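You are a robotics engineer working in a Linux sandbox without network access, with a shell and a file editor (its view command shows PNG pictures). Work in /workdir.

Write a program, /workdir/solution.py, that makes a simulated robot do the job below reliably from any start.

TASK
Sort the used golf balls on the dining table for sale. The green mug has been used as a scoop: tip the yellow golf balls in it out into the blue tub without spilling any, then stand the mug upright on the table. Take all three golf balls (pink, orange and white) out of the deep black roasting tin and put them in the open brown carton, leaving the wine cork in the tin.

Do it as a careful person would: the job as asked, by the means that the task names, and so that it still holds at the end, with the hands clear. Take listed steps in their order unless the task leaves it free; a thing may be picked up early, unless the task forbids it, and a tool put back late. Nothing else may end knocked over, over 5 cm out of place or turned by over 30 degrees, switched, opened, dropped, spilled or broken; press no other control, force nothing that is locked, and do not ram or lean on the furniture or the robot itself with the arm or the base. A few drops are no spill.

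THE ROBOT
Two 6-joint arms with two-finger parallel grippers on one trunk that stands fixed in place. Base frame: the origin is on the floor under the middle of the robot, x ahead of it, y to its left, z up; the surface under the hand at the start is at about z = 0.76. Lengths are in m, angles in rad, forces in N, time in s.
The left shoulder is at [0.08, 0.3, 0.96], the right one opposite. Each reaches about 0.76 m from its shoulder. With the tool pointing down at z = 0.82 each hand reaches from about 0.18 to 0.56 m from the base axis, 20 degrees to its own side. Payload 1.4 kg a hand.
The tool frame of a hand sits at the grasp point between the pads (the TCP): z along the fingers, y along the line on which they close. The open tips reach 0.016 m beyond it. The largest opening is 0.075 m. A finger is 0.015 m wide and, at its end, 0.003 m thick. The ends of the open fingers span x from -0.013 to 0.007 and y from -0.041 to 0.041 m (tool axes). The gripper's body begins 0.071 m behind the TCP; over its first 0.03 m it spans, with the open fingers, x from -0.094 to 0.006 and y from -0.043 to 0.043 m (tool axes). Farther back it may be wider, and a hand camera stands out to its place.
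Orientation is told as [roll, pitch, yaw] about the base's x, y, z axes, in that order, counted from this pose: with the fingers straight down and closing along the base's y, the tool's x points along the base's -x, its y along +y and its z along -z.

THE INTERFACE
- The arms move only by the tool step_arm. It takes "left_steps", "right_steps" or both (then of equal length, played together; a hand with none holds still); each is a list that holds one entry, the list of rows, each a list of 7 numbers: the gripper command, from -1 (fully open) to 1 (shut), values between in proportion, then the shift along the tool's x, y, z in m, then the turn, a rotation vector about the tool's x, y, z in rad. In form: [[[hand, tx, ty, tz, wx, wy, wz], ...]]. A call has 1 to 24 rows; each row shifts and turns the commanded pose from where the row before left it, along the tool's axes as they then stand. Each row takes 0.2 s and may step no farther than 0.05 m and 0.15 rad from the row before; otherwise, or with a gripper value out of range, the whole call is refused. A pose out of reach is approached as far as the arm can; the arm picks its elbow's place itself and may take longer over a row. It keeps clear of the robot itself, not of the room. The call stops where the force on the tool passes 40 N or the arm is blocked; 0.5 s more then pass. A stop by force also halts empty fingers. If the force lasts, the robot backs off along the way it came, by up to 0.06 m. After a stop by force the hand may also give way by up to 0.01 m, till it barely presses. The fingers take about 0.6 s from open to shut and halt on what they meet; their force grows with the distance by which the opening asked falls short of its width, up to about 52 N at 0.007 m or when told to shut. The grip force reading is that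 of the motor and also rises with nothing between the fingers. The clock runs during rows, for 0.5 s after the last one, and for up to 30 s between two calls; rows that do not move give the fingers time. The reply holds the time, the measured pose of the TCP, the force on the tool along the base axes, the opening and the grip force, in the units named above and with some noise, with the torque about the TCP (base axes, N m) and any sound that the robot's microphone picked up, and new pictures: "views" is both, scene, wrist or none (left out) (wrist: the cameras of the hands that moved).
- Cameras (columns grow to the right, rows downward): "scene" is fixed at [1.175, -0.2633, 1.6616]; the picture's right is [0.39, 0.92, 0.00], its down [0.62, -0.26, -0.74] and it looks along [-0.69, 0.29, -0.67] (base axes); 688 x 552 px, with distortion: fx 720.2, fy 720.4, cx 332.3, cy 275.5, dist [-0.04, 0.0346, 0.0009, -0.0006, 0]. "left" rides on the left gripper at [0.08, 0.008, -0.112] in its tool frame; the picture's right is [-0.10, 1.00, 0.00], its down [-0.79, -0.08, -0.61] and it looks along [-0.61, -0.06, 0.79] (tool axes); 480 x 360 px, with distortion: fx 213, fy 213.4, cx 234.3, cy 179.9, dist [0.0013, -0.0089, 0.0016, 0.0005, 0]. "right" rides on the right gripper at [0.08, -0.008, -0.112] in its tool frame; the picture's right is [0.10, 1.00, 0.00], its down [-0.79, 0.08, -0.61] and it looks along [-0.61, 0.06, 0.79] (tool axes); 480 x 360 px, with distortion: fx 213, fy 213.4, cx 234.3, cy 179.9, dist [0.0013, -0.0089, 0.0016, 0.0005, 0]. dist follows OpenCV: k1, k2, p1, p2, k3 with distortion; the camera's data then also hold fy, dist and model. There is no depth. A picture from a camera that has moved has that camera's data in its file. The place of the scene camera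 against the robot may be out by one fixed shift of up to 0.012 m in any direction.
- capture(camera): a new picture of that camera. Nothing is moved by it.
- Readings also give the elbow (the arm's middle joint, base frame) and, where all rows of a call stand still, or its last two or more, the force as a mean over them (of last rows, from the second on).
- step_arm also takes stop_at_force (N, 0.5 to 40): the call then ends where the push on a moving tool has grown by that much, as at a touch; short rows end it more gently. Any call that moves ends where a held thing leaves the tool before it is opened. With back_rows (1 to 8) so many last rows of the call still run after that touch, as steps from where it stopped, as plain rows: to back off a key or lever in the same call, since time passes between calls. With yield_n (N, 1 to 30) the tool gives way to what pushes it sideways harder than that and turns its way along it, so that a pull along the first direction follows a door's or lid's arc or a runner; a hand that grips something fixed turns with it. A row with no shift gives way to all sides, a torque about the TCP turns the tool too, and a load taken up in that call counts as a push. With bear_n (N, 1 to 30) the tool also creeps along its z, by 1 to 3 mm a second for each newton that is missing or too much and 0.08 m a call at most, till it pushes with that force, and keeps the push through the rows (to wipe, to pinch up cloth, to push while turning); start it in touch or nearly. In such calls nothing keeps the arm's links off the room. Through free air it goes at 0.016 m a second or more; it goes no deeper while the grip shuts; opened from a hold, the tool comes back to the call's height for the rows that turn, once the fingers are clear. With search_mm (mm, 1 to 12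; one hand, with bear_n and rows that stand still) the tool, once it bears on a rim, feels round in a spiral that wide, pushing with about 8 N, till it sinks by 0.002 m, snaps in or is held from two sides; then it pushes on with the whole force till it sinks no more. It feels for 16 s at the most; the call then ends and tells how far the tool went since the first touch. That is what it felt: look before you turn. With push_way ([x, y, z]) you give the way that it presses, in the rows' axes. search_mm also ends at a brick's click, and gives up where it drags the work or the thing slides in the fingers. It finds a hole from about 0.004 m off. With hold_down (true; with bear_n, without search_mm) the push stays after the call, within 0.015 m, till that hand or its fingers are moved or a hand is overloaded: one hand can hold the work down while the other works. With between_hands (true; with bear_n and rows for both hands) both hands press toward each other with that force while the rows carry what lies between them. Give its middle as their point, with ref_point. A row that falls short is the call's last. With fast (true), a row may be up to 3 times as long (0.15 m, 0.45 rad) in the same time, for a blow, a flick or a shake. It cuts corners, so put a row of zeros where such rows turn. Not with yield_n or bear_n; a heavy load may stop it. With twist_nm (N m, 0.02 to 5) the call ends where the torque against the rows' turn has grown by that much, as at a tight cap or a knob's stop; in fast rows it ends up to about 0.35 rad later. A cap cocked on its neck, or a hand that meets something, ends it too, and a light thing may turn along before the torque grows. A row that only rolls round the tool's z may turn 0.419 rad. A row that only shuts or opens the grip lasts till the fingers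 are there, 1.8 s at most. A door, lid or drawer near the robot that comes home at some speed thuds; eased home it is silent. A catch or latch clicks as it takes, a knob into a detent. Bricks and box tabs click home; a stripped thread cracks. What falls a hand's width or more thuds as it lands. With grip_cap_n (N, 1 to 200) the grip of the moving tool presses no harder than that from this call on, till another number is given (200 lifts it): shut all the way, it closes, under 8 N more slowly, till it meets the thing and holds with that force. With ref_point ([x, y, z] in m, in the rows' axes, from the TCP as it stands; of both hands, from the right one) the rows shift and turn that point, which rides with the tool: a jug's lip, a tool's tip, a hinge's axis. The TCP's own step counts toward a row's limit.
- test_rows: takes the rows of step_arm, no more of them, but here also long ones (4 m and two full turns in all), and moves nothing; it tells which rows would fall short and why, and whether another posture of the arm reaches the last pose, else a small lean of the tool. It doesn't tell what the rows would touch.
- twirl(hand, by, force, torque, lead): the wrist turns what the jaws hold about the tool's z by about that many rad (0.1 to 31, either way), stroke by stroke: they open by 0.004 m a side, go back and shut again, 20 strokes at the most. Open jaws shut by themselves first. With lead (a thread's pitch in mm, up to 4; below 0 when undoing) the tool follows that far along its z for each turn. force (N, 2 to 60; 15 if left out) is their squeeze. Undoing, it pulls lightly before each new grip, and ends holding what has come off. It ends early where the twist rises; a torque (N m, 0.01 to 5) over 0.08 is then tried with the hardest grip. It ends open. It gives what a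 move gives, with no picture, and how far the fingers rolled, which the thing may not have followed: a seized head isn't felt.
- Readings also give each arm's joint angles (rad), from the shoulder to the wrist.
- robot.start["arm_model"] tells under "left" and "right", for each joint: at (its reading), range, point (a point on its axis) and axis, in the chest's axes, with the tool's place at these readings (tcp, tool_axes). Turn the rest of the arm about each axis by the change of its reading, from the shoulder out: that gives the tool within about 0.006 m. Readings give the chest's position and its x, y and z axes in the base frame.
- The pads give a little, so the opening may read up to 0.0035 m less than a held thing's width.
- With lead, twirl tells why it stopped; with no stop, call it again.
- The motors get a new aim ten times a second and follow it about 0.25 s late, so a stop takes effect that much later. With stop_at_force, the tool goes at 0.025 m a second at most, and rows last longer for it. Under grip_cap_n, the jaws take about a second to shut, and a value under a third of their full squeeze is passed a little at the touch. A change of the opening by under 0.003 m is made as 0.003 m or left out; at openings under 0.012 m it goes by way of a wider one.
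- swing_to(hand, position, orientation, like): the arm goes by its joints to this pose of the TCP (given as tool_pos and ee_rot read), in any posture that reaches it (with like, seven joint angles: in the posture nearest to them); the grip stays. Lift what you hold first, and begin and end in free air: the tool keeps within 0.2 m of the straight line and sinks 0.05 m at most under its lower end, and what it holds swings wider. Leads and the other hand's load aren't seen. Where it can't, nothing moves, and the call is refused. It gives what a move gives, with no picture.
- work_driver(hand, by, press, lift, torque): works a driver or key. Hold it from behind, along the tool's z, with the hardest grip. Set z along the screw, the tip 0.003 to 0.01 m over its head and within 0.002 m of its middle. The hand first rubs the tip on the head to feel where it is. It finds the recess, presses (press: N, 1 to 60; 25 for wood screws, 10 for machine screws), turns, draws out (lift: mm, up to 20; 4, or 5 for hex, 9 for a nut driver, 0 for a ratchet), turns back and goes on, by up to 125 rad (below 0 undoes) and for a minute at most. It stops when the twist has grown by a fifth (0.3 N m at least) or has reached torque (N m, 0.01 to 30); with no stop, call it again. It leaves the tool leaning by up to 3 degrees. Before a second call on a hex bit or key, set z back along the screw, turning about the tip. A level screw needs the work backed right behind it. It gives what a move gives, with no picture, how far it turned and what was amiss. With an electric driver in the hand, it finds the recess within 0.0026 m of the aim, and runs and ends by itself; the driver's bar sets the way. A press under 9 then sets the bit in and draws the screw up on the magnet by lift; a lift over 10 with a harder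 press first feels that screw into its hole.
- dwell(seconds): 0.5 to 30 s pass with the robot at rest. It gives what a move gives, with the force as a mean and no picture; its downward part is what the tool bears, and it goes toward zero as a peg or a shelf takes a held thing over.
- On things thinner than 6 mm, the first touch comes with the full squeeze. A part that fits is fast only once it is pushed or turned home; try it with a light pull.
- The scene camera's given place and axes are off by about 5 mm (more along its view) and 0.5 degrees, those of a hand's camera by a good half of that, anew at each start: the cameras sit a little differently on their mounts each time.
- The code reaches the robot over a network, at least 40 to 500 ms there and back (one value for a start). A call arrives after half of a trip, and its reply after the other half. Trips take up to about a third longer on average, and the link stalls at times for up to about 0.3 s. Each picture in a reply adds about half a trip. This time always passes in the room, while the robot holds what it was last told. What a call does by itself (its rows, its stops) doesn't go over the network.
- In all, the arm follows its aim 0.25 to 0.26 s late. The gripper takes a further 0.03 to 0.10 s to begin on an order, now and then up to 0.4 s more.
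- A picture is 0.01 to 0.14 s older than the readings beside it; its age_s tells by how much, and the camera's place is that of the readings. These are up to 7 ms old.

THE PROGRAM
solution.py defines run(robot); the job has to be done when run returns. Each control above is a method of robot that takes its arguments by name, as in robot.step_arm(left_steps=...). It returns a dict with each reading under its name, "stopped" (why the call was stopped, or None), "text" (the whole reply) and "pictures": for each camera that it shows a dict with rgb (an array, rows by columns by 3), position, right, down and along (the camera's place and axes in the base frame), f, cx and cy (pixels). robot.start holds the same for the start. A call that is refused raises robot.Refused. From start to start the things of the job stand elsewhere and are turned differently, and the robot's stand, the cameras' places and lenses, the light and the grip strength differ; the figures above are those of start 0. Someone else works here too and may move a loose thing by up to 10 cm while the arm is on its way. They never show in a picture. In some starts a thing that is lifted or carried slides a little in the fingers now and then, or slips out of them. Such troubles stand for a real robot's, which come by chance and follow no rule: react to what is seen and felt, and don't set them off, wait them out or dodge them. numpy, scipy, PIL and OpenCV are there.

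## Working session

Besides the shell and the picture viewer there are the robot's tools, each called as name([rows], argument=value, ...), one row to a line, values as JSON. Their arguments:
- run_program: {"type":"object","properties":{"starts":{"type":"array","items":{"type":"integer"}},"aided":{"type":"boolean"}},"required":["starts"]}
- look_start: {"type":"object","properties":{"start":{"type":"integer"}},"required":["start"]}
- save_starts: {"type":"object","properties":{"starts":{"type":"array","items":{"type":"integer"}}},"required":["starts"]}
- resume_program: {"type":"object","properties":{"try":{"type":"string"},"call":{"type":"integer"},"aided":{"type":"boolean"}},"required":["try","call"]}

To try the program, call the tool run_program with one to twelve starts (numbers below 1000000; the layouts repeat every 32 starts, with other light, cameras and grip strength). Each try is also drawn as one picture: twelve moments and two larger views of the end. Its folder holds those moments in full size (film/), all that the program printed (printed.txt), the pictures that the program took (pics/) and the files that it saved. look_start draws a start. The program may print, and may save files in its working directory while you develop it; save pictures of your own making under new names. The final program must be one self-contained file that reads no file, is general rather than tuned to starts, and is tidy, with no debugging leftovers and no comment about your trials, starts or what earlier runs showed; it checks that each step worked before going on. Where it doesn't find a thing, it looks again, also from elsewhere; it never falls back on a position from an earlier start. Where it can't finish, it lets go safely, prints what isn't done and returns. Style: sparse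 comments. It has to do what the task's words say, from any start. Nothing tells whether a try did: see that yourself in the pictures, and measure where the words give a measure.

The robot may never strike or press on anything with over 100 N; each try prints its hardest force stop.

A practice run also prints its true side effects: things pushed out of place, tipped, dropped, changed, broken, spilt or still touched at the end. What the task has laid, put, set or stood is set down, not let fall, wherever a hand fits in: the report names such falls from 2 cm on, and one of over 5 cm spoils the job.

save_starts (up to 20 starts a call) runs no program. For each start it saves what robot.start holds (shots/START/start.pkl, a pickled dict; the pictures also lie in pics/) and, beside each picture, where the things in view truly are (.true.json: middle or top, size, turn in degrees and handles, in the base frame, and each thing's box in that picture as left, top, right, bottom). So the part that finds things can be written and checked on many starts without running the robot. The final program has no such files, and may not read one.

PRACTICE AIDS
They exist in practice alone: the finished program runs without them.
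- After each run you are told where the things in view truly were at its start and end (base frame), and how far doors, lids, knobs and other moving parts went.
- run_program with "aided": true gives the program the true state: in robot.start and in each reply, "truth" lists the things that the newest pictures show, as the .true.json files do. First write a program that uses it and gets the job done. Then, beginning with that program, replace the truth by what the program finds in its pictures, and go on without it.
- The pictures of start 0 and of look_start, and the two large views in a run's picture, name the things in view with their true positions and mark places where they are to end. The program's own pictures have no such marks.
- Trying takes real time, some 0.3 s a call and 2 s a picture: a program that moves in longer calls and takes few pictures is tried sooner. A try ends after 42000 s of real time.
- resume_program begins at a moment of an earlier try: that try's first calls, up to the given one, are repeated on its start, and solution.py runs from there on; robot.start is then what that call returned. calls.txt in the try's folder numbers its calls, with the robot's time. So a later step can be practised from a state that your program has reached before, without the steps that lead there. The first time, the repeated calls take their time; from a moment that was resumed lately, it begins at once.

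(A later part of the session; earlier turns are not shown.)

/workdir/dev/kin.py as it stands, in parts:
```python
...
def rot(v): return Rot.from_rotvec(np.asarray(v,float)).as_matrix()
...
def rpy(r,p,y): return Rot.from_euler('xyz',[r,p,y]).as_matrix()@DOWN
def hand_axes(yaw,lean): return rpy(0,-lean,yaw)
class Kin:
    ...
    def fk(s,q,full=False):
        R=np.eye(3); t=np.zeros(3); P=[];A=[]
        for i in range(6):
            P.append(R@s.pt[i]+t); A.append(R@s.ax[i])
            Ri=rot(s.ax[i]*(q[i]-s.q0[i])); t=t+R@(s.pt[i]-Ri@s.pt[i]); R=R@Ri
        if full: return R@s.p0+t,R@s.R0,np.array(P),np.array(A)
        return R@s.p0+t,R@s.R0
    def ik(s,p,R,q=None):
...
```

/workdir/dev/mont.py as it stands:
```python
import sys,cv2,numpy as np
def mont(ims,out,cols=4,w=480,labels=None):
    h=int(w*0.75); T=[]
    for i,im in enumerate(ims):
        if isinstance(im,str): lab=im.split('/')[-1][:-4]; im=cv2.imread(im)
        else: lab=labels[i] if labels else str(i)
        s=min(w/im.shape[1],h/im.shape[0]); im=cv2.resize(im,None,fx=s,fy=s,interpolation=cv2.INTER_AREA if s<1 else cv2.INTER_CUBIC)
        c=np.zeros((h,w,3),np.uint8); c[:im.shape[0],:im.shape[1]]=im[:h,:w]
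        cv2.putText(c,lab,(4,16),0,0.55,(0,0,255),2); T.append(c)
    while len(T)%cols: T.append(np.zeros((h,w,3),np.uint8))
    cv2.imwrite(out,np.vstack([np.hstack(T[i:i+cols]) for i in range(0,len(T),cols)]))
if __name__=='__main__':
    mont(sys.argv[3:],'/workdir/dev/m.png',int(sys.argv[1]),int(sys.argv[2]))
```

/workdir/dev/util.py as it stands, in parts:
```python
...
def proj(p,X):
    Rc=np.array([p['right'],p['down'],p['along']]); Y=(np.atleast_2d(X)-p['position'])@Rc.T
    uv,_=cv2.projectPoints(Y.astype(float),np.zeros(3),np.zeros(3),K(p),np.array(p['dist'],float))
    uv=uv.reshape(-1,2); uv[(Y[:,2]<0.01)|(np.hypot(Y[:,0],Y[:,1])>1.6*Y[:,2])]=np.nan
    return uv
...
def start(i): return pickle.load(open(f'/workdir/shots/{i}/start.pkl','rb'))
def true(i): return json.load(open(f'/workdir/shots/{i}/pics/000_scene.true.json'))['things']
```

View /workdir/dev/m.png

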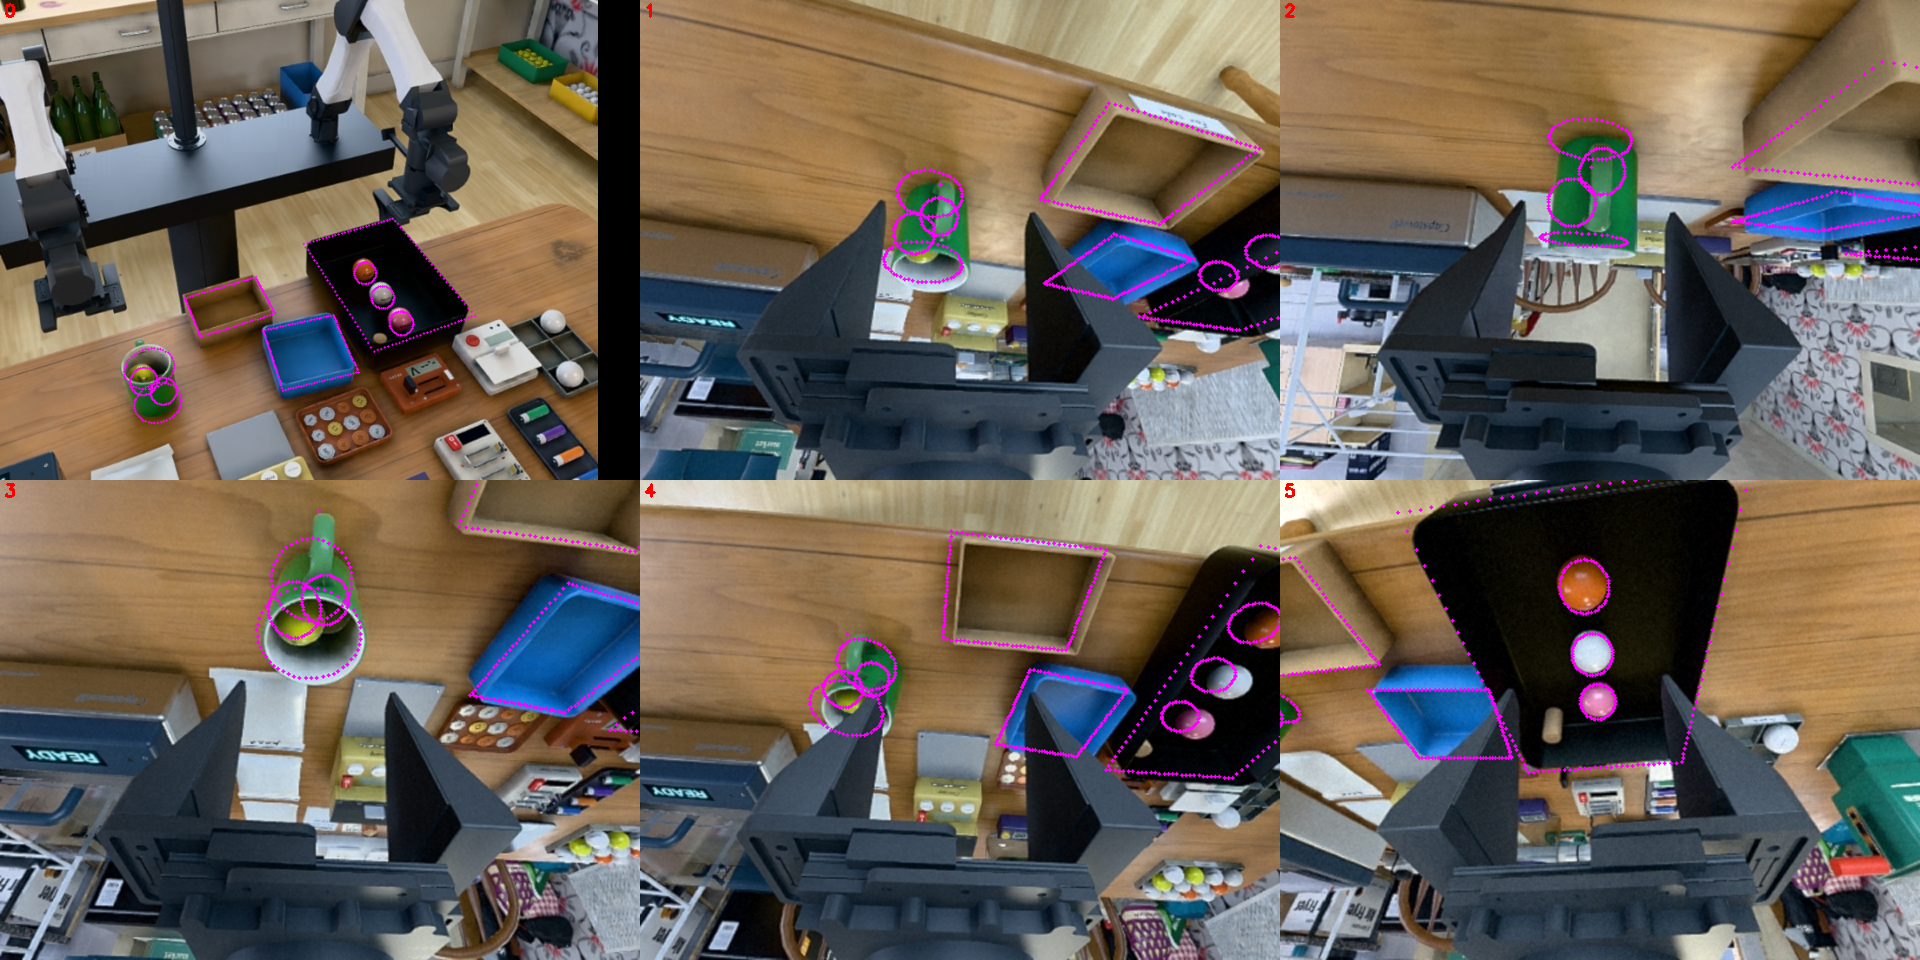

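```bash
cd /workdir; cat > dev/pour_search.py <<'E'
from util import *
k=Kin(start(0),'right')
HAND=np.array([[x,y,z] for x in(-0.094,0.006) for y in(-.045,.045) for z in(-.06,-.1)]+[[0.08+a,-0.008+b,-0.112+c] for a in(-.015,.015) for b in(-.015,.015) for c in(-.015,.015)])
def tool_from_mug(Rm,pm,th):
    # mug frame: x from the handle to the axis, z up, origin at the base
    return pm+Rm@np.array([-0.068,0,0.055]),Rm@hand_axes(0,th)
def mugpose(lip,psi,phi,g):
    Rm=rot(g*np.array([-np.sin(psi),np.cos(psi),0]))@rot([0,0,psi-phi])
    return Rm,lip-Rm@np.array([.039*np.cos(phi),.039*np.sin(phi),.095])
tubs=[(0.638,0.027),(0.582,0.069),(0.58,-0.174),(0.531,-0.14),(0.574,-0.04)]
for th in (40,55):
  print('theta',th)
  for phi in (0,20,40,55,70,90):
    line=f'phi {phi:3d}: '
    for psi in (30,45,60,75,90,105,120,135):
        ok=0;low=9;mar=9
        for t in tubs:
            d=np.array([np.cos(np.radians(psi)),np.sin(np.radians(psi)),0]); q=None; good=True; lo=9; m=9
            for g in (40,60,75,90,100,110):
                z=max(0.81,0.815+.095*np.cos(np.radians(g)))
                Rm,pm=mugpose(np.r_[t,z]-0.03*d,np.radians(psi),np.radians(phi),np.radians(g))
                p,R=tool_from_mug(Rm,pm,np.radians(th)); q=k.ik(p,R,q)
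                if q is None: good=False;break
                _,_,P,A=k.fk(q,True)
                lo=min(lo,(HAND@R.T+p)[:,2].min(),P[3:,2].min()-0.035); m=min(m,(q-k.lo).min(),(k.hi-q).min())
            if good: ok+=1; low=min(low,lo); mar=min(mar,m)
        line+=f' {psi}:{ok} '+(f'{low:.3f} {mar:.2f} |' if ok else '           |')
    print(line)
E
cd dev; python3 pour_search.py
```

```text
theta 40
phi   0:  30:0            | 45:0            | 60:0            | 75:0            | 90:0            | 105:0            | 120:0            | 135:0            |
phi  20:  30:0            | 45:0            | 60:0            | 75:0            | 90:0            | 105:2 0.840 0.08 | 120:1 0.840 0.31 | 135:0            |
phi  40:  30:0            | 45:0            | 60:0            | 75:0            | 90:0            | 105:2 0.822 0.17 | 120:2 0.822 0.08 | 135:0            |
phi  55:  30:0            | 45:0            | 60:0            | 75:0            | 90:1 0.808 0.05 | 105:3 0.808 0.06 | 120:3 0.808 0.02 | 135:0            |
phi  70:  30:0            | 45:0            | 60:0            | 75:0            | 90:0            | 105:0            | 120:0            | 135:0            |
phi  90:  30:0            | 45:0            | 60:0            | 75:0            | 90:0            | 105:0            | 120:0            | 135:1 0.748 0.04 |
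theta 55
phi   0:  30:0            | 45:0            | 60:0            | 75:0            | 90:0            | 105:0            | 120:0            | 135:0            |
phi  20:  30:0            | 45:0            | 60:0            | 75:0            | 90:0            | 105:2 0.864 0.25 | 120:1 0.864 0.22 | 135:0            |
phi  40:  30:0            | 45:0            | 60:0            | 75:0            | 90:2 0.841 0.37 | 105:3 0.841 0.39 | 120:4 0.841 0.07 | 135:1 0.841 0.03 |
phi  55:  30:0            | 45:0            | 60:0            | 75:1 0.822 0.22 | 90:3 0.822 0.21 | 105:5 0.822 0.23 | 120:5 0.822 0.03 | 135:3 0.822 0.01 |
phi  70:  30:0            | 45:0            | 60:0            | 75:1 0.803 0.04 | 90:4 0.803 0.07 | 105:5 0.803 0.08 | 120:4 0.803 0.01 | 135:3 0.803 0.04 |
phi  90:  30:0            | 45:0            | 60:0            | 75:0            | 90:0            | 105:0            | 120:1 0.761 0.03 | 135:1 0.765 0.03 |
```

```bash
cd /workdir/dev; cat > colors.py <<'E'
from util import *
S={}
def add(n,im,uv):
    uv=uv[np.isfinite(uv).all(1)].round().astype(int); uv=uv[(uv[:,0]>=0)&(uv[:,1]>=0)&(uv[:,0]<im.shape[1])&(uv[:,1]<im.shape[0])]
    if len(uv): S.setdefault(n,[]).append(np.median(im[uv[:,1],uv[:,0]],0))
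rs=np.random.RandomState(0)
tops=[];wr=[]
for i in range(32):
    s=start(i);p=s['pictures']['scene'];im=cv2.GaussianBlur(p['rgb'],(0,0),0.8)
    T=true(i); balls=sorted([o['centre'] for o in T if 'golf' in o['name'] and abs(o['centre'][2]-.785)<.0005 and o['centre'][0]<.64 and o['centre'][1]>0])
    for n,b in zip(('orange','white','pink'),balls): add(n,im,proj(p,np.array(b)+rs.randn(50,3)*.005))
    for o in T:
        if o['name'] in('sale carton','clean-ball tub','roasting tin'): add(o['name'],im,proj(p,np.r_[o['centre'][:2],o['foot_top_z'][1]]+rs.uniform(-1,1,(99,3))*[.04,.04,0]))
        if o['name']=='sale carton':
            g=np.stack(np.meshgrid(np.arange(-.12,.12,.001),np.arange(-.1,.1,.001)),-1)[...,::-1]+o['centre'][:2]
            uv=proj(p,np.c_[g.reshape(-1,2),np.full(g.size//2,.805)]).reshape(g.shape).astype('float32')
            tops.append(cv2.remap(p['rgb'],uv[...,0],uv[...,1],cv2.INTER_CUBIC)[:,:,::-1])
        if o['name']=='mug':
            add('mug',im,proj(p,np.array(o['centre'])+[.02,0,-.03]+rs.randn(50,3)*.005))
            add('table',im,proj(p,np.r_[o['centre'][:2],.76]+[0,-.12,0]+rs.randn(50,3)*[.02,.02,0]))
for n,v in S.items():
    v=np.array(v); h=cv2.cvtColor(v[None].astype('uint8'),cv2.COLOR_RGB2HSV)[0]
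    print(n,len(v),'rgb',np.median(v,0),'hsv',h.min(0),np.median(h,0),h.max(0))
cv2.imwrite('m.png',np.vstack([np.hstack(tops[i:i+8]) for i in range(0,32,8)]))
for side in('left','right'):
    out=[]
    for i in range(0,32,3):
        s=start(i);p=s['pictures'][side];R=rpy(*s[side+'_ee_rot'])
        print(side,i,np.round(R.T@(p['position']-s[side+'_tool_pos']),4),np.round(R.T@p['along'],3),np.round(R.T@p['right'],3),p['f'],p['cx'],p['cy'],p['dist'][:2],p['rgb'].shape) if i<10 else 0
E
python3 colors.py
```

```text
orange 32 rgb [131.25  65.5   16.75] hsv [  7 194  26] [ 12.5 218.  131. ] [ 14 249 175]
white 32 rgb [136.   137.25 141.5 ] hsv [10  3  5] [105.  21. 142.] [161  69 220]
pink 32 rgb [139.75  73.    95.75] hsv [158  98  17] [168.  125.  139.5] [178 195 198]
mug 32 rgb [27.  92.5 31. ] hsv [ 35 122  58] [ 62.5 200.5  92.5] [ 70 237 123]
table 32 rgb [165.5 127.5  86.5] hsv [ 13  96 101] [ 16.  124.5 165.5] [ 63 157 207]
clean-ball tub 32 rgb [ 15.   79.5 138. ] hsv [103 210 123] [104. 229. 138.] [105 240 180]
sale carton 32 rgb [94. 68. 28.] hsv [ 17 150  75] [ 18.  176.5  94. ] [ 21 196 117]
roasting tin 32 rgb [1. 2. 3.] hsv [0 0 0] [ 90. 128.   3.] [120 255  30]
left 0 [ 0.0801  0.0089 -0.1117] [-0.609 -0.06   0.791] [-0.098  0.995 -0.   ] 213.0 234.3 179.9 [ 0.0013 -0.0089] (360, 480, 3)
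left 3 [ 0.08    0.0085 -0.1116] [-0.61  -0.061  0.79 ] [-0.1    0.995 -0.   ] 213.0 234.3 179.9 [ 0.0013 -0.0089] (360, 480, 3)
left 6 [ 0.08    0.0087 -0.1116] [-0.608 -0.059  0.791] [-0.096  0.995  0.   ] 213.0 234.3 179.9 [ 0.0013 -0.0089] (360, 480, 3)
left 9 [ 0.08    0.0087 -0.1117] [-0.609 -0.06   0.791] [-0.097  0.995  0.001] 213.0 234.3 179.9 [ 0.0013 -0.0089] (360, 480, 3)
right 0 [ 0.0806 -0.0077 -0.111 ] [-0.609  0.06   0.791] [ 0.097  0.995 -0.001] 213.0 234.3 179.9 [ 0.0013 -0.0089] (360, 480, 3)
right 3 [ 0.0805 -0.0076 -0.1114] [-0.608  0.059  0.791] [ 0.097  0.995 -0.   ] 213.0 234.3 179.9 [ 0.0013 -0.0089] (360, 480, 3)
right 6 [ 0.0807 -0.0078 -0.1112] [-0.609  0.06   0.791] [ 0.098  0.995 -0.   ] 213.0 234.3 179.9 [ 0.0013 -0.0089] (360, 480, 3)
right 9 [ 0.0804 -0.0077 -0.1116] [-0.608  0.06   0.792] [ 0.097  0.995 -0.001] 213.0 234.3 179.9 [ 0.0013 -0.0089] (360, 480, 3)
```

View /workdir/dev/m.png

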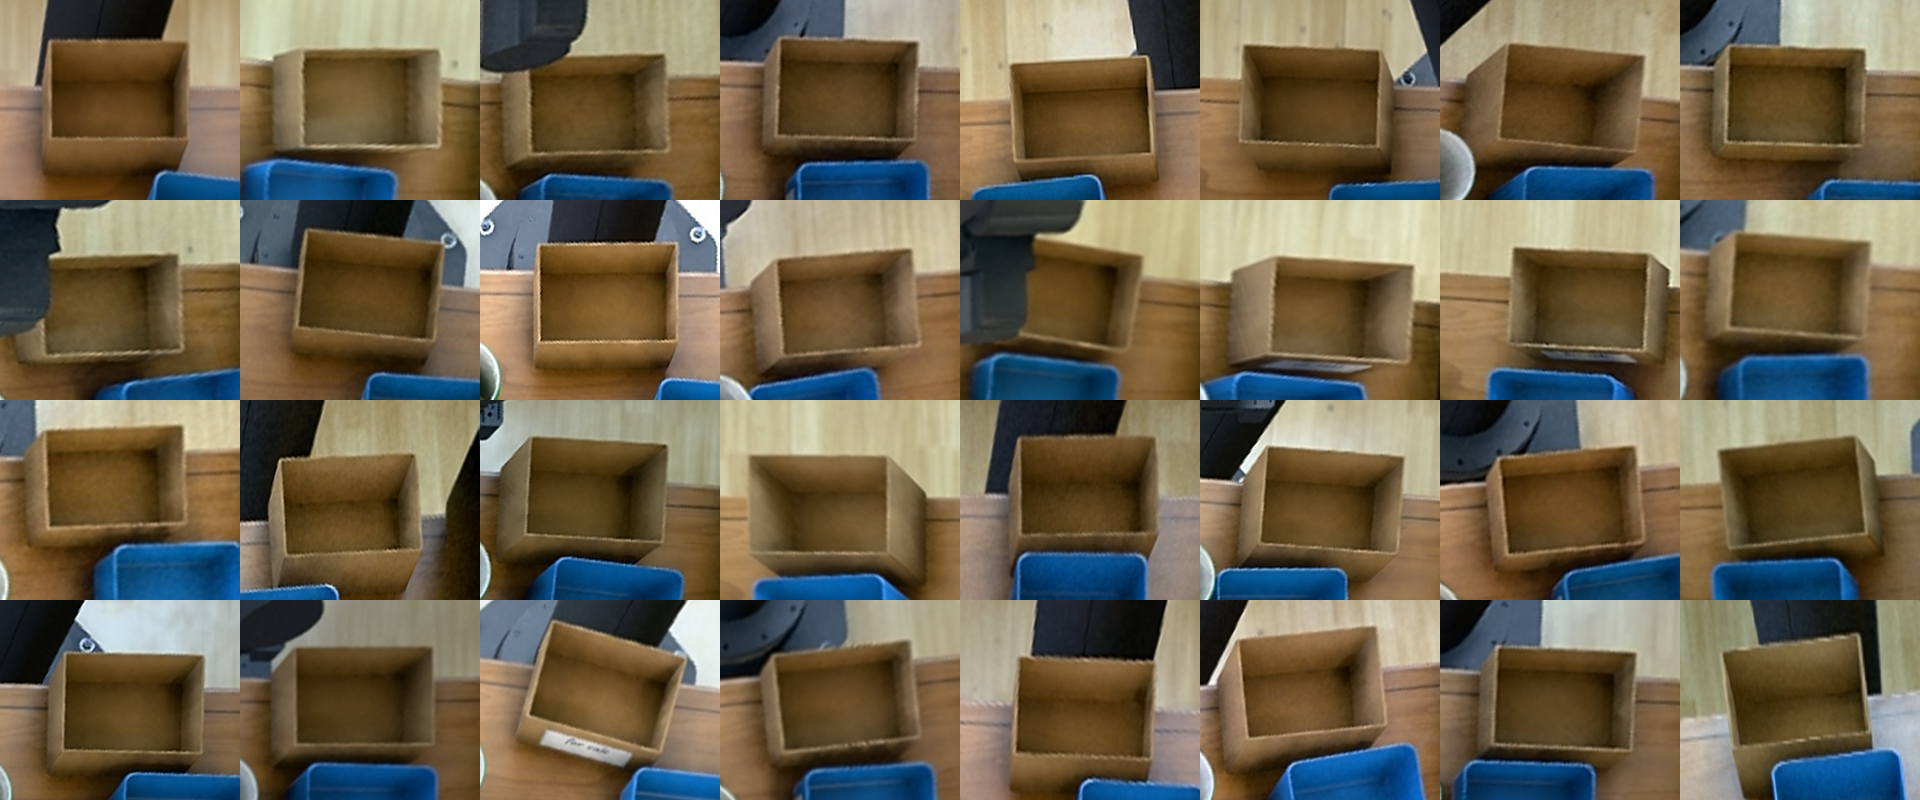

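```bash
cd /workdir/dev; cat > p1_geometry.py <<'E'
"""Tips the mug's golf balls into the tub, then moves the tin's three balls to the carton."""
import cv2
import numpy as np
from scipy import ndimage
from scipy.spatial.transform import Rotation

TABLE = 0.76
BALL_R = 0.0214
MUG_R, MUG_H = 0.039, 0.095
HANDLE_OUT, HANDLE_UP, HANDLE_Z, HANDLE_HALF = 0.038, 0.033, 0.053, 0.0065
TUB = (0.13, 0.13, 0.045, 0.014)  # length, width, height, corner radius
CARTON = (0.14, 0.10, 0.045, 0.001)
TIN = (0.27, 0.20, 0.075, 0.025)
OPENING = 0.075
UP = np.array([0.0, 0.0, 1.0])
FINGERS_DOWN = np.diag([-1.0, 1.0, -1.0])
rad = np.radians


# ---------------------------------------------------------------- geometry

def rot(v):
    return cv2.Rodrigues(np.asarray(v, float))[0]


def rotvec(R):
    return Rotation.from_matrix(R).as_rotvec()


def about_z(angle):
    return rot([0.0, 0.0, angle])


def unit(v):
    return v / np.maximum(np.linalg.norm(v, axis=-1, keepdims=True), 1e-9)


def heading(angle):
    return np.array([np.cos(angle), np.sin(angle), 0.0])


def bearing(v):
    return np.arctan2(v[1], v[0])


def wrap(angle, period=2 * np.pi):
    return (angle + period / 2) % period - period / 2


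def apart(a, b):
    return float(np.hypot(a[0] - b[0], a[1] - b[1]))


def hand_axes(yaw, lean):
    """Tool axes with the fingers leaning from straight down toward the heading yaw."""
    return about_z(yaw) @ rot([0.0, -lean, 0.0]) @ FINGERS_DOWN


class Pose:
    def __init__(self, p, R):
        self.p, self.R = np.array(p, float), np.array(R, float)

    def __matmul__(self, other):
        if isinstance(other, Pose):
            return Pose(self.p + self.R @ other.p, self.R @ other.R)
        return np.asarray(other, float) @ self.R.T + self.p

    def inv(self):
        return Pose(-self.R.T @ self.p, self.R.T)

    def shifted(self, d):
        return Pose(self.p + d, self.R)

    def toward(self, other, t):
        return Pose(self.p + t * (other.p - self.p), self.R @ rot(t * rotvec(self.R.T @ other.R)))

    def gap(self, other):
        return np.linalg.norm(other.p - self.p), np.linalg.norm(rotvec(self.R.T @ other.R))

    @property
    def yaw(self):
        return bearing(self.R[:, 0])


def standing(x, y, yaw, z=TABLE):
    return Pose([x, y, z], about_z(yaw))


def ring(radius, z, n=48):
    t = np.linspace(0, 2 * np.pi, n, endpoint=False)
    return np.c_[radius * np.cos(t), radius * np.sin(t), np.full(n, z)]


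def outline(box, z, inset=0.0):
    """Points round a box's rounded outline at the height z."""
    a, b, r = box[0] / 2 - inset, box[1] / 2 - inset, max(box[3] - inset, 0.0005)
    corners = []
    for k, (sx, sy) in enumerate([(1, 1), (-1, 1), (-1, -1), (1, -1)]):
        t = (k + np.linspace(0, 1, 5)) * np.pi / 2
        corners.append(np.c_[sx * (a - r) + r * np.cos(t), sy * (b - r) + r * np.sin(t), np.full(5, z)])
    return np.vstack(corners)


def handle_arc(inset=0.0, n=25):
    t = np.linspace(-np.pi / 2, np.pi / 2, n)
    return np.c_[MUG_R + (HANDLE_OUT - inset) * np.cos(t), 0 * t, HANDLE_Z + (HANDLE_UP - inset) * np.sin(t)]


E
cat > p2_vision.py <<'E'
# ---------------------------------------------------------------- pictures

class View:
    """One picture with its camera; a hand's picture also knows what the hand hides."""

    def __init__(self, picture, tool=None, opening=OPENING):
        self.rgb = picture["rgb"].astype(np.float32)
        self.h, self.w = self.rgb.shape[:2]
        self.eye = np.array(picture["position"], float)
        self.axes = np.array([picture["right"], picture["down"], picture["along"]], float)
        self.f = np.array([picture["f"], picture.get("fy", picture["f"])], float)
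        self.c = np.array([picture["cx"], picture["cy"]], float)
        self.dist = np.array(picture.get("dist", np.zeros(5)), float)
        self.tool = tool
        self.hidden = np.zeros((self.h, self.w), np.uint8)
        self.layers = {}
        if tool is not None:
            self.hide_hand(opening)

    def hide_hand(self, opening):
        finger = np.array([[0.006, 0, 0.017], [-0.011, 0, 0.017], [0.006, 0.003, 0.017], [0.008, 0, -0.06],
                           [-0.09, 0, -0.06], [0.008, 0.03, -0.054], [0.008, 0.03, -0.075]])
        body = [[x, y, z] for x in (-0.09, 0.01) for y in (-0.06, 0.06) for z in (-0.058, -0.11)]
        for part in (body, *[(finger + [0, opening / 2, 0]) * [1, s, 1] for s in (-1, 1)]):
            self.hidden |= self.region(self.tool @ part)
        self.hidden = cv2.dilate(self.hidden, cv2.getStructuringElement(cv2.MORPH_ELLIPSE, (11, 11)))

    def project(self, points):
        v = (np.asarray(points, float) - self.eye) @ self.axes.T
        xy = v[..., :2] / np.maximum(v[..., 2:], 0.005)
        r2 = np.minimum((xy ** 2).sum(-1, keepdims=True), 2.5)
        k1, k2, p1, p2, k3 = self.dist
        skew = np.array([p2, p1])
        xy = xy * (1 + r2 * (k1 + r2 * (k2 + r2 * k3)) + 2 * np.clip(xy @ skew, -0.01, 0.01)[..., None]) + r2 * skew
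        return xy * self.f + self.c

    def rays(self, uv):
        K = np.array([[self.f[0], 0, self.c[0]], [0, self.f[1], self.c[1]], [0, 0, 1]])
        xy = cv2.undistortPoints(np.asarray(uv, float).reshape(-1, 1, 2), K, self.dist).reshape(-1, 2)
        return unit(np.c_[xy, np.ones(len(xy))] @ self.axes)

    def at_height(self, uv, z):
        d = self.rays(uv)
        return self.eye + d * ((z - self.eye[2]) / np.minimum(d[:, 2], -1e-3))[:, None]

    def pixels_per_m(self, point):
        return self.f[0] / max((point - self.eye) @ self.axes[2], 0.02)

    def sample(self, layer, uv):
        flat = np.clip(uv.reshape(-1, 2), -1e4, 1e4)
        return ndimage.map_coordinates(layer, flat.T[::-1], order=1, mode="nearest").reshape(uv.shape[:-1])

    def shows(self, uv):
        u, v = np.moveaxis(np.clip(uv, -9, 9999).round().astype(int), -1, 0)
        inside = (u > 0) & (v > 0) & (u < self.w - 1) & (v < self.h - 1)
        return inside & (self.hidden[v.clip(0, self.h - 1), u.clip(0, self.w - 1)] == 0)

    def region(self, points):
        mask = np.zeros((self.h, self.w), np.uint8)
        uv = np.clip(self.project(points), -3000, 3000)
        cv2.fillConvexPoly(mask, cv2.convexHull((uv * 8).round().astype(np.int32)), 1, shift=3)
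        return mask

    def layer(self, name):
        """How strongly each pixel has a colour, in grey levels."""
        if name not in self.layers:
            r, g, b = cv2.split(cv2.GaussianBlur(self.rgb, (0, 0), 0.7))
            self.layers[name] = LAYERS[name](r, g, b)
        return self.layers[name]

    def mask(self, name):
        share, least = MASKS[name]
        level = self.layer(name)
        return ((level > share * self.layer("light")) & (level > least)).astype(np.uint8)

    def blobs(self, mask, least=12):
        n, labels, stats, middles = cv2.connectedComponentsWithStats(mask.astype(np.uint8))
        order = [i for i in np.argsort(-stats[:, 4]) if i > 0 and stats[i, 4] >= least]
        return [(labels == i, stats[i, 4], middles[i]) for i in order[:25]]


LAYERS = {
    "light": lambda r, g, b: np.maximum(np.maximum(r, g), b),
    "grey": lambda r, g, b: (r + g + b) / 3,
    "green": lambda r, g, b: np.minimum(g - r, g - b),
    "blue": lambda r, g, b: np.minimum(b - r, 2 * (b - g)),
    "yellow": lambda r, g, b: np.minimum(r, g) - b - 3 * np.abs(r - g),
}
MASKS = {"green": (0.17, 9), "blue": (0.38, 18), "yellow": (0.35, 18)}


def rim_of_hull(view, points, spacing=4.0):
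    """Points along the outline of a convex body in a picture, and the outline's outward normals."""
    uv = view.project(points)
    order = cv2.convexHull(uv.astype(np.float32), returnPoints=False).ravel()
    return along_path(view, points[np.r_[order, order[0]]], uv.mean(0), spacing)


def along_path(view, path, inside, spacing=4.0):
    uv = view.project(path)
    step = np.diff(uv, axis=0)
    length = np.minimum(np.linalg.norm(step, axis=1), 500) + 1e-6
    s = np.r_[0, np.cumsum(length)]
    at = np.linspace(0, s[-1], int(np.clip(s[-1] / spacing, 12, 200)) + 1)[:-1] + 1e-7
    i = np.searchsorted(s, at) - 1
    points = path[i] + ((at - s[i]) / length[i])[:, None] * (path[i + 1] - path[i])
    normals = unit(step[i] @ np.array([[0, 1], [-1, 0]]))
    return points, normals * np.sign(((uv[i] - inside) * normals).sum(1, keepdims=True))


def colour_step(name):
    def strength(view, lines):
        level = view.sample(view.layer(name), lines)
        light = view.sample(view.layer("light"), lines)
        drop = -np.gradient(level, axis=1) * 2
        coloured = np.roll(level / (light + 10), 5, axis=1) > 0.6 * MASKS[name][0]
        return drop * coloured / 6
    return strength


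def fit_edges(view, edges, place, start, spread, strength, reaches=(16, 10, 6, 4, 3, 3)):
    """Moves a model's parameters till its edges lie on the picture's.

    Returns the parameters, the share of its visible edges that were met, and the share that is visible.
    """
    start, spread = np.array(start, float), np.array(spread, float)
    x = start.copy()
    met = seen = 0.0
    for reach in reaches:
        pose = place(x)
        points, normals = edges(view, pose)
        local, uv = pose.inv() @ points, view.project(points)
        offsets = np.arange(-reach - 3, reach + 3.1, 0.5)
        lines = uv[:, None] + offsets[:, None] * normals[:, None]
        score = strength(view, lines) * view.shows(lines) * (np.abs(offsets) <= reach)
        best = np.argmax(score * np.exp(-0.5 * (offsets / reach) ** 2), axis=1).clip(1, len(offsets) - 2)
        lo, mid, hi = (score[np.arange(len(uv)), best + k] for k in (-1, 0, 1))
        shift = offsets[best] + 0.25 * np.clip((hi - lo) / np.maximum(2 * mid - lo - hi, 1e-6), -1, 1)
        visible = view.shows(uv + 2 * normals) & view.shows(uv - 2 * normals)
        weight = np.clip(mid, 0, 1) * (mid > 0.35) * visible * view.shows(uv + (shift + 1.5)[:, None] * normals)
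        if (weight > 0).sum() < 8:
            return x, 0.0, visible.mean()
        target = (uv * normals).sum(1) + shift

        def miss(y):
            return (view.project(place(y) @ local) * normals).sum(1) - target

        for _ in range(3):
            e = miss(x)
            J = np.stack([(miss(x + 0.01 * d) - e) / 0.01 for d in np.diag(spread)], axis=1)
            w = weight / (1 + (e / (0.25 * reach)) ** 2) / (0.3 * reach) ** 2
            x = x - spread * np.linalg.solve(J.T @ (J * w[:, None]) + np.eye(len(x)), J.T @ (w * e) + (x - start) / spread)
        met = ((np.abs(miss(x)) < 1.5) & (weight > 0)).sum() / max(visible.sum(), 1)
        seen = visible.mean()
    return x, met, seen


def mug_body():
    return np.vstack([ring(MUG_R - 0.004, 0), ring(MUG_R - 0.001, 0.0015), ring(MUG_R, 0.005), ring(MUG_R, MUG_H - 0.001)])


def mug_handle():
    return np.vstack([handle_arc(0.001) + [0, y, 0] for y in (-HANDLE_HALF, HANDLE_HALF)])


def mug_edges(view, pose):
    """The border of the mug's green outside."""
    eye = pose.inv() @ view.eye
    body, handle = pose @ mug_body(), pose @ mug_handle()
    points, normals = rim_of_hull(view, body)
    keep = cv2.dilate(view.region(handle), np.ones((5, 5), np.uint8)).astype(np.float32)
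    keep = view.sample(keep, view.project(points)) < 0.5
    parts = []
    if eye[2] > MUG_H:
        keep &= (pose.inv() @ points)[:, 2] < MUG_H - 0.004
        t = bearing(eye) + np.linspace(-0.9, 0.9, 25) * np.arccos(min(MUG_R / np.hypot(*eye[:2]), 1))
        lip = pose @ np.c_[(MUG_R - 0.001) * np.cos(t), (MUG_R - 0.001) * np.sin(t), 0 * t + MUG_H]
        parts.append(along_path(view, lip, view.project(pose @ [0, 0, -0.05])))
    parts.append((points[keep], normals[keep]))
    points, normals = rim_of_hull(view, handle, 2.5)
    keep = cv2.dilate(view.region(body), np.ones((5, 5), np.uint8)).astype(np.float32)
    keep = view.sample(keep, view.project(points)) < 0.5
    parts.append((points[keep], normals[keep]))
    return np.vstack([p for p, _ in parts]), np.vstack([n for _, n in parts])


def tub_body():
    return np.vstack([outline(TUB, 0.002, 0.001), outline(TUB, TUB[2])])


def tub_edges(view, pose):
    return rim_of_hull(view, pose @ tub_body())


def on_table(view):
    """Places a thing by x, y, z, yaw and the two angles by which the hand leans unbeknown to its motors."""
    pivot = view.eye if view.tool is None else view.tool.p

    def place(x):
        back = rot([-x[4], -x[5], 0.0])
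        return Pose(pivot + back @ (x[:3] - pivot), back @ about_z(x[3]))
    return place


E
cat > build.sh <<'E'
#!/bin/bash
cd /workdir/dev
cat p[0-9]_*.py > lib.py
cat lib.py ${1:-} > ../solution.py
E
chmod +x build.sh; cat p[0-9]_*.py > lib.py
cat > dv.py <<'E'
import sys; sys.path.insert(0,'/workdir/dev')
import pickle, json
import lib
from lib import *
from mont import mont
np.set_printoptions(precision=4,suppress=True,linewidth=170)
def start(i): return pickle.load(open(f'/workdir/shots/{i}/start.pkl','rb'))
def true(i): return json.load(open(f'/workdir/shots/{i}/pics/000_scene.true.json'))['things']
def toolpose(o,k): return Pose(o[k+'_tool_pos'],Rotation.from_euler('xyz',o[k+'_ee_rot']).as_matrix()@FINGERS_DOWN)
def mkview(o,k): return View(o['pictures'][k]) if k=='scene' else View(o['pictures'][k],toolpose(o,k),o[k+'_grip_width'])
def tpose(T,name):
    o=[t for t in T if t['name']==name][0]; y=rad(o['yaw']); c=np.array(o['centre'])
    if name=='mug': c=c-0.019*heading(y)
    if name=='roasting tin': y+=np.pi/2
    return standing(c[0],c[1],y)
def show(v,pts,s=3,pad=25,crop=True,hid=True):
    im=v.rgb[:,:,::-1].astype('uint8').copy()
    if hid: im[(v.hidden>0)&(cv2.erode(v.hidden,np.ones((3,3)))==0)]=(0,255,255)
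    uv=v.project(pts); im=cv2.resize(im,None,fx=s,fy=s,interpolation=cv2.INTER_CUBIC)
    for u in np.clip(uv,-999,9999): cv2.circle(im,(int(round((u[0]+.5)*s-.5)),int(round((u[1]+.5)*s-.5))),1,(255,0,255),-1)
    if crop:
        a=(np.clip(uv.min(0)-pad,0,[v.w-30,v.h-30])*s).astype(int); b=(np.clip(uv.max(0)+pad,30,[v.w,v.h])*s).astype(int); im=im[a[1]:b[1],a[0]:b[0]]
    return im
E
cat > t1.py <<'E'
from dv import *
L=pickle.load(open('../runs/003_start0/log.pkl','rb')); T=true(0); ims=[]
for o in L[:-1]:
    for k in o['pictures']:
        v=mkview(o,k)
        for name,ed,col in(('mug',mug_edges,'green'),('clean-ball tub',tub_edges,'blue')):
            m=tpose(T,name); pl=on_table(v); x0=np.r_[m.p,m.yaw,0,0]
            if not v.shows(v.project(m.p+[0,0,.04])): continue
            x,met,seen=fit_edges(v,ed,pl,x0,[.02,.02,.006,.2,.07,.07] if k!='scene' else [.02,.02,.002,.2,.001,.001],colour_step(col))
            print(k,name,((x-x0)[:3]*1e3).round(1),np.degrees((x-x0)[3:]).round(1),round(met,2),round(seen,2))
            ims.append(show(v,ed(v,pl(x))[0],4))
mont(ims[:20],'m.png',5,400)
E
python3 t1.py
```

```text
scene mug [-11.   -2.7  -0.1] [-0.  0. -0.] 0.92 1.0
scene clean-ball tub [-7.5 -0.6  2.1] [ 0.5 -0.  -0. ] 1.0 1.0
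right mug [3.8 6.8 0.1] [ 0.4 -1.1  0.2] 1.0 0.27
right clean-ball tub [-4.6  8.6 -1. ] [ 1.3 -0.4  1.5] 1.0 0.51
right mug [ 6.8 10.  -0.9] [-2.4  0.2  1.7] 0.96 1.0
right clean-ball tub [ 2.6 12.1  0.9] [ 4.7 -1.2  0.5] 1.0 0.57
right mug [4.3 7.7 4.2] [-15.1  -0.3   1.9] 1.0 1.0
right clean-ball tub [22.6 12.8  4. ] [ 8.7 -1.7 -1.7] 0.93 1.0
right mug [-5.5  7.2  3.4] [ 2.7 -0.5  4.7] 0.94 1.0
right clean-ball tub [ 9.8 12.4  2.8] [ 4.3 -1.   0.8] 0.67 0.82
right mug [-0.2  3.  -1.7] [ 0.7 -0.7  3. ] 0.86 1.0
right clean-ball tub [-0.3  4.4  2.7] [ 1.6 -0.5  1. ] 1.0 0.79
right mug [11.5  4.7  2.5] [-0.3 -1.7  0. ] 0.98 0.75
right clean-ball tub [4.4 8.8 1.1] [ 2.  -2.4  0.1] 0.96 0.62
left clean-ball tub [  1.3 -36.3  -3.4] [ 5.4 -5.6  3.2] 0.84 0.63
left clean-ball tub [-15.5 -60.5   0.3] [ 6.3 -8.2  4.2] 0.92 1.0
scene mug [-10.9  -2.7  -0.1] [ 0.  0. -0.] 0.92 1.0
scene clean-ball tub [-7.6 -0.6  2. ] [ 0.5 -0.  -0. ] 1.0 1.0
left mug [ 9.4  3.2 -1.9] [-3.3  0.9 -3.2] 0.95 1.0
left clean-ball tub [-6.2 -6.3 -4.9] [ 2.3 -1.4 -0. ] 1.0 0.48
right mug [10.4  7.9 -3.9] [ 0.6 -0.4  0. ] 0.88 1.0
right clean-ball tub [2.1 7.7 1.4] [ 1.6 -1.7  0.4] 0.98 0.9
```

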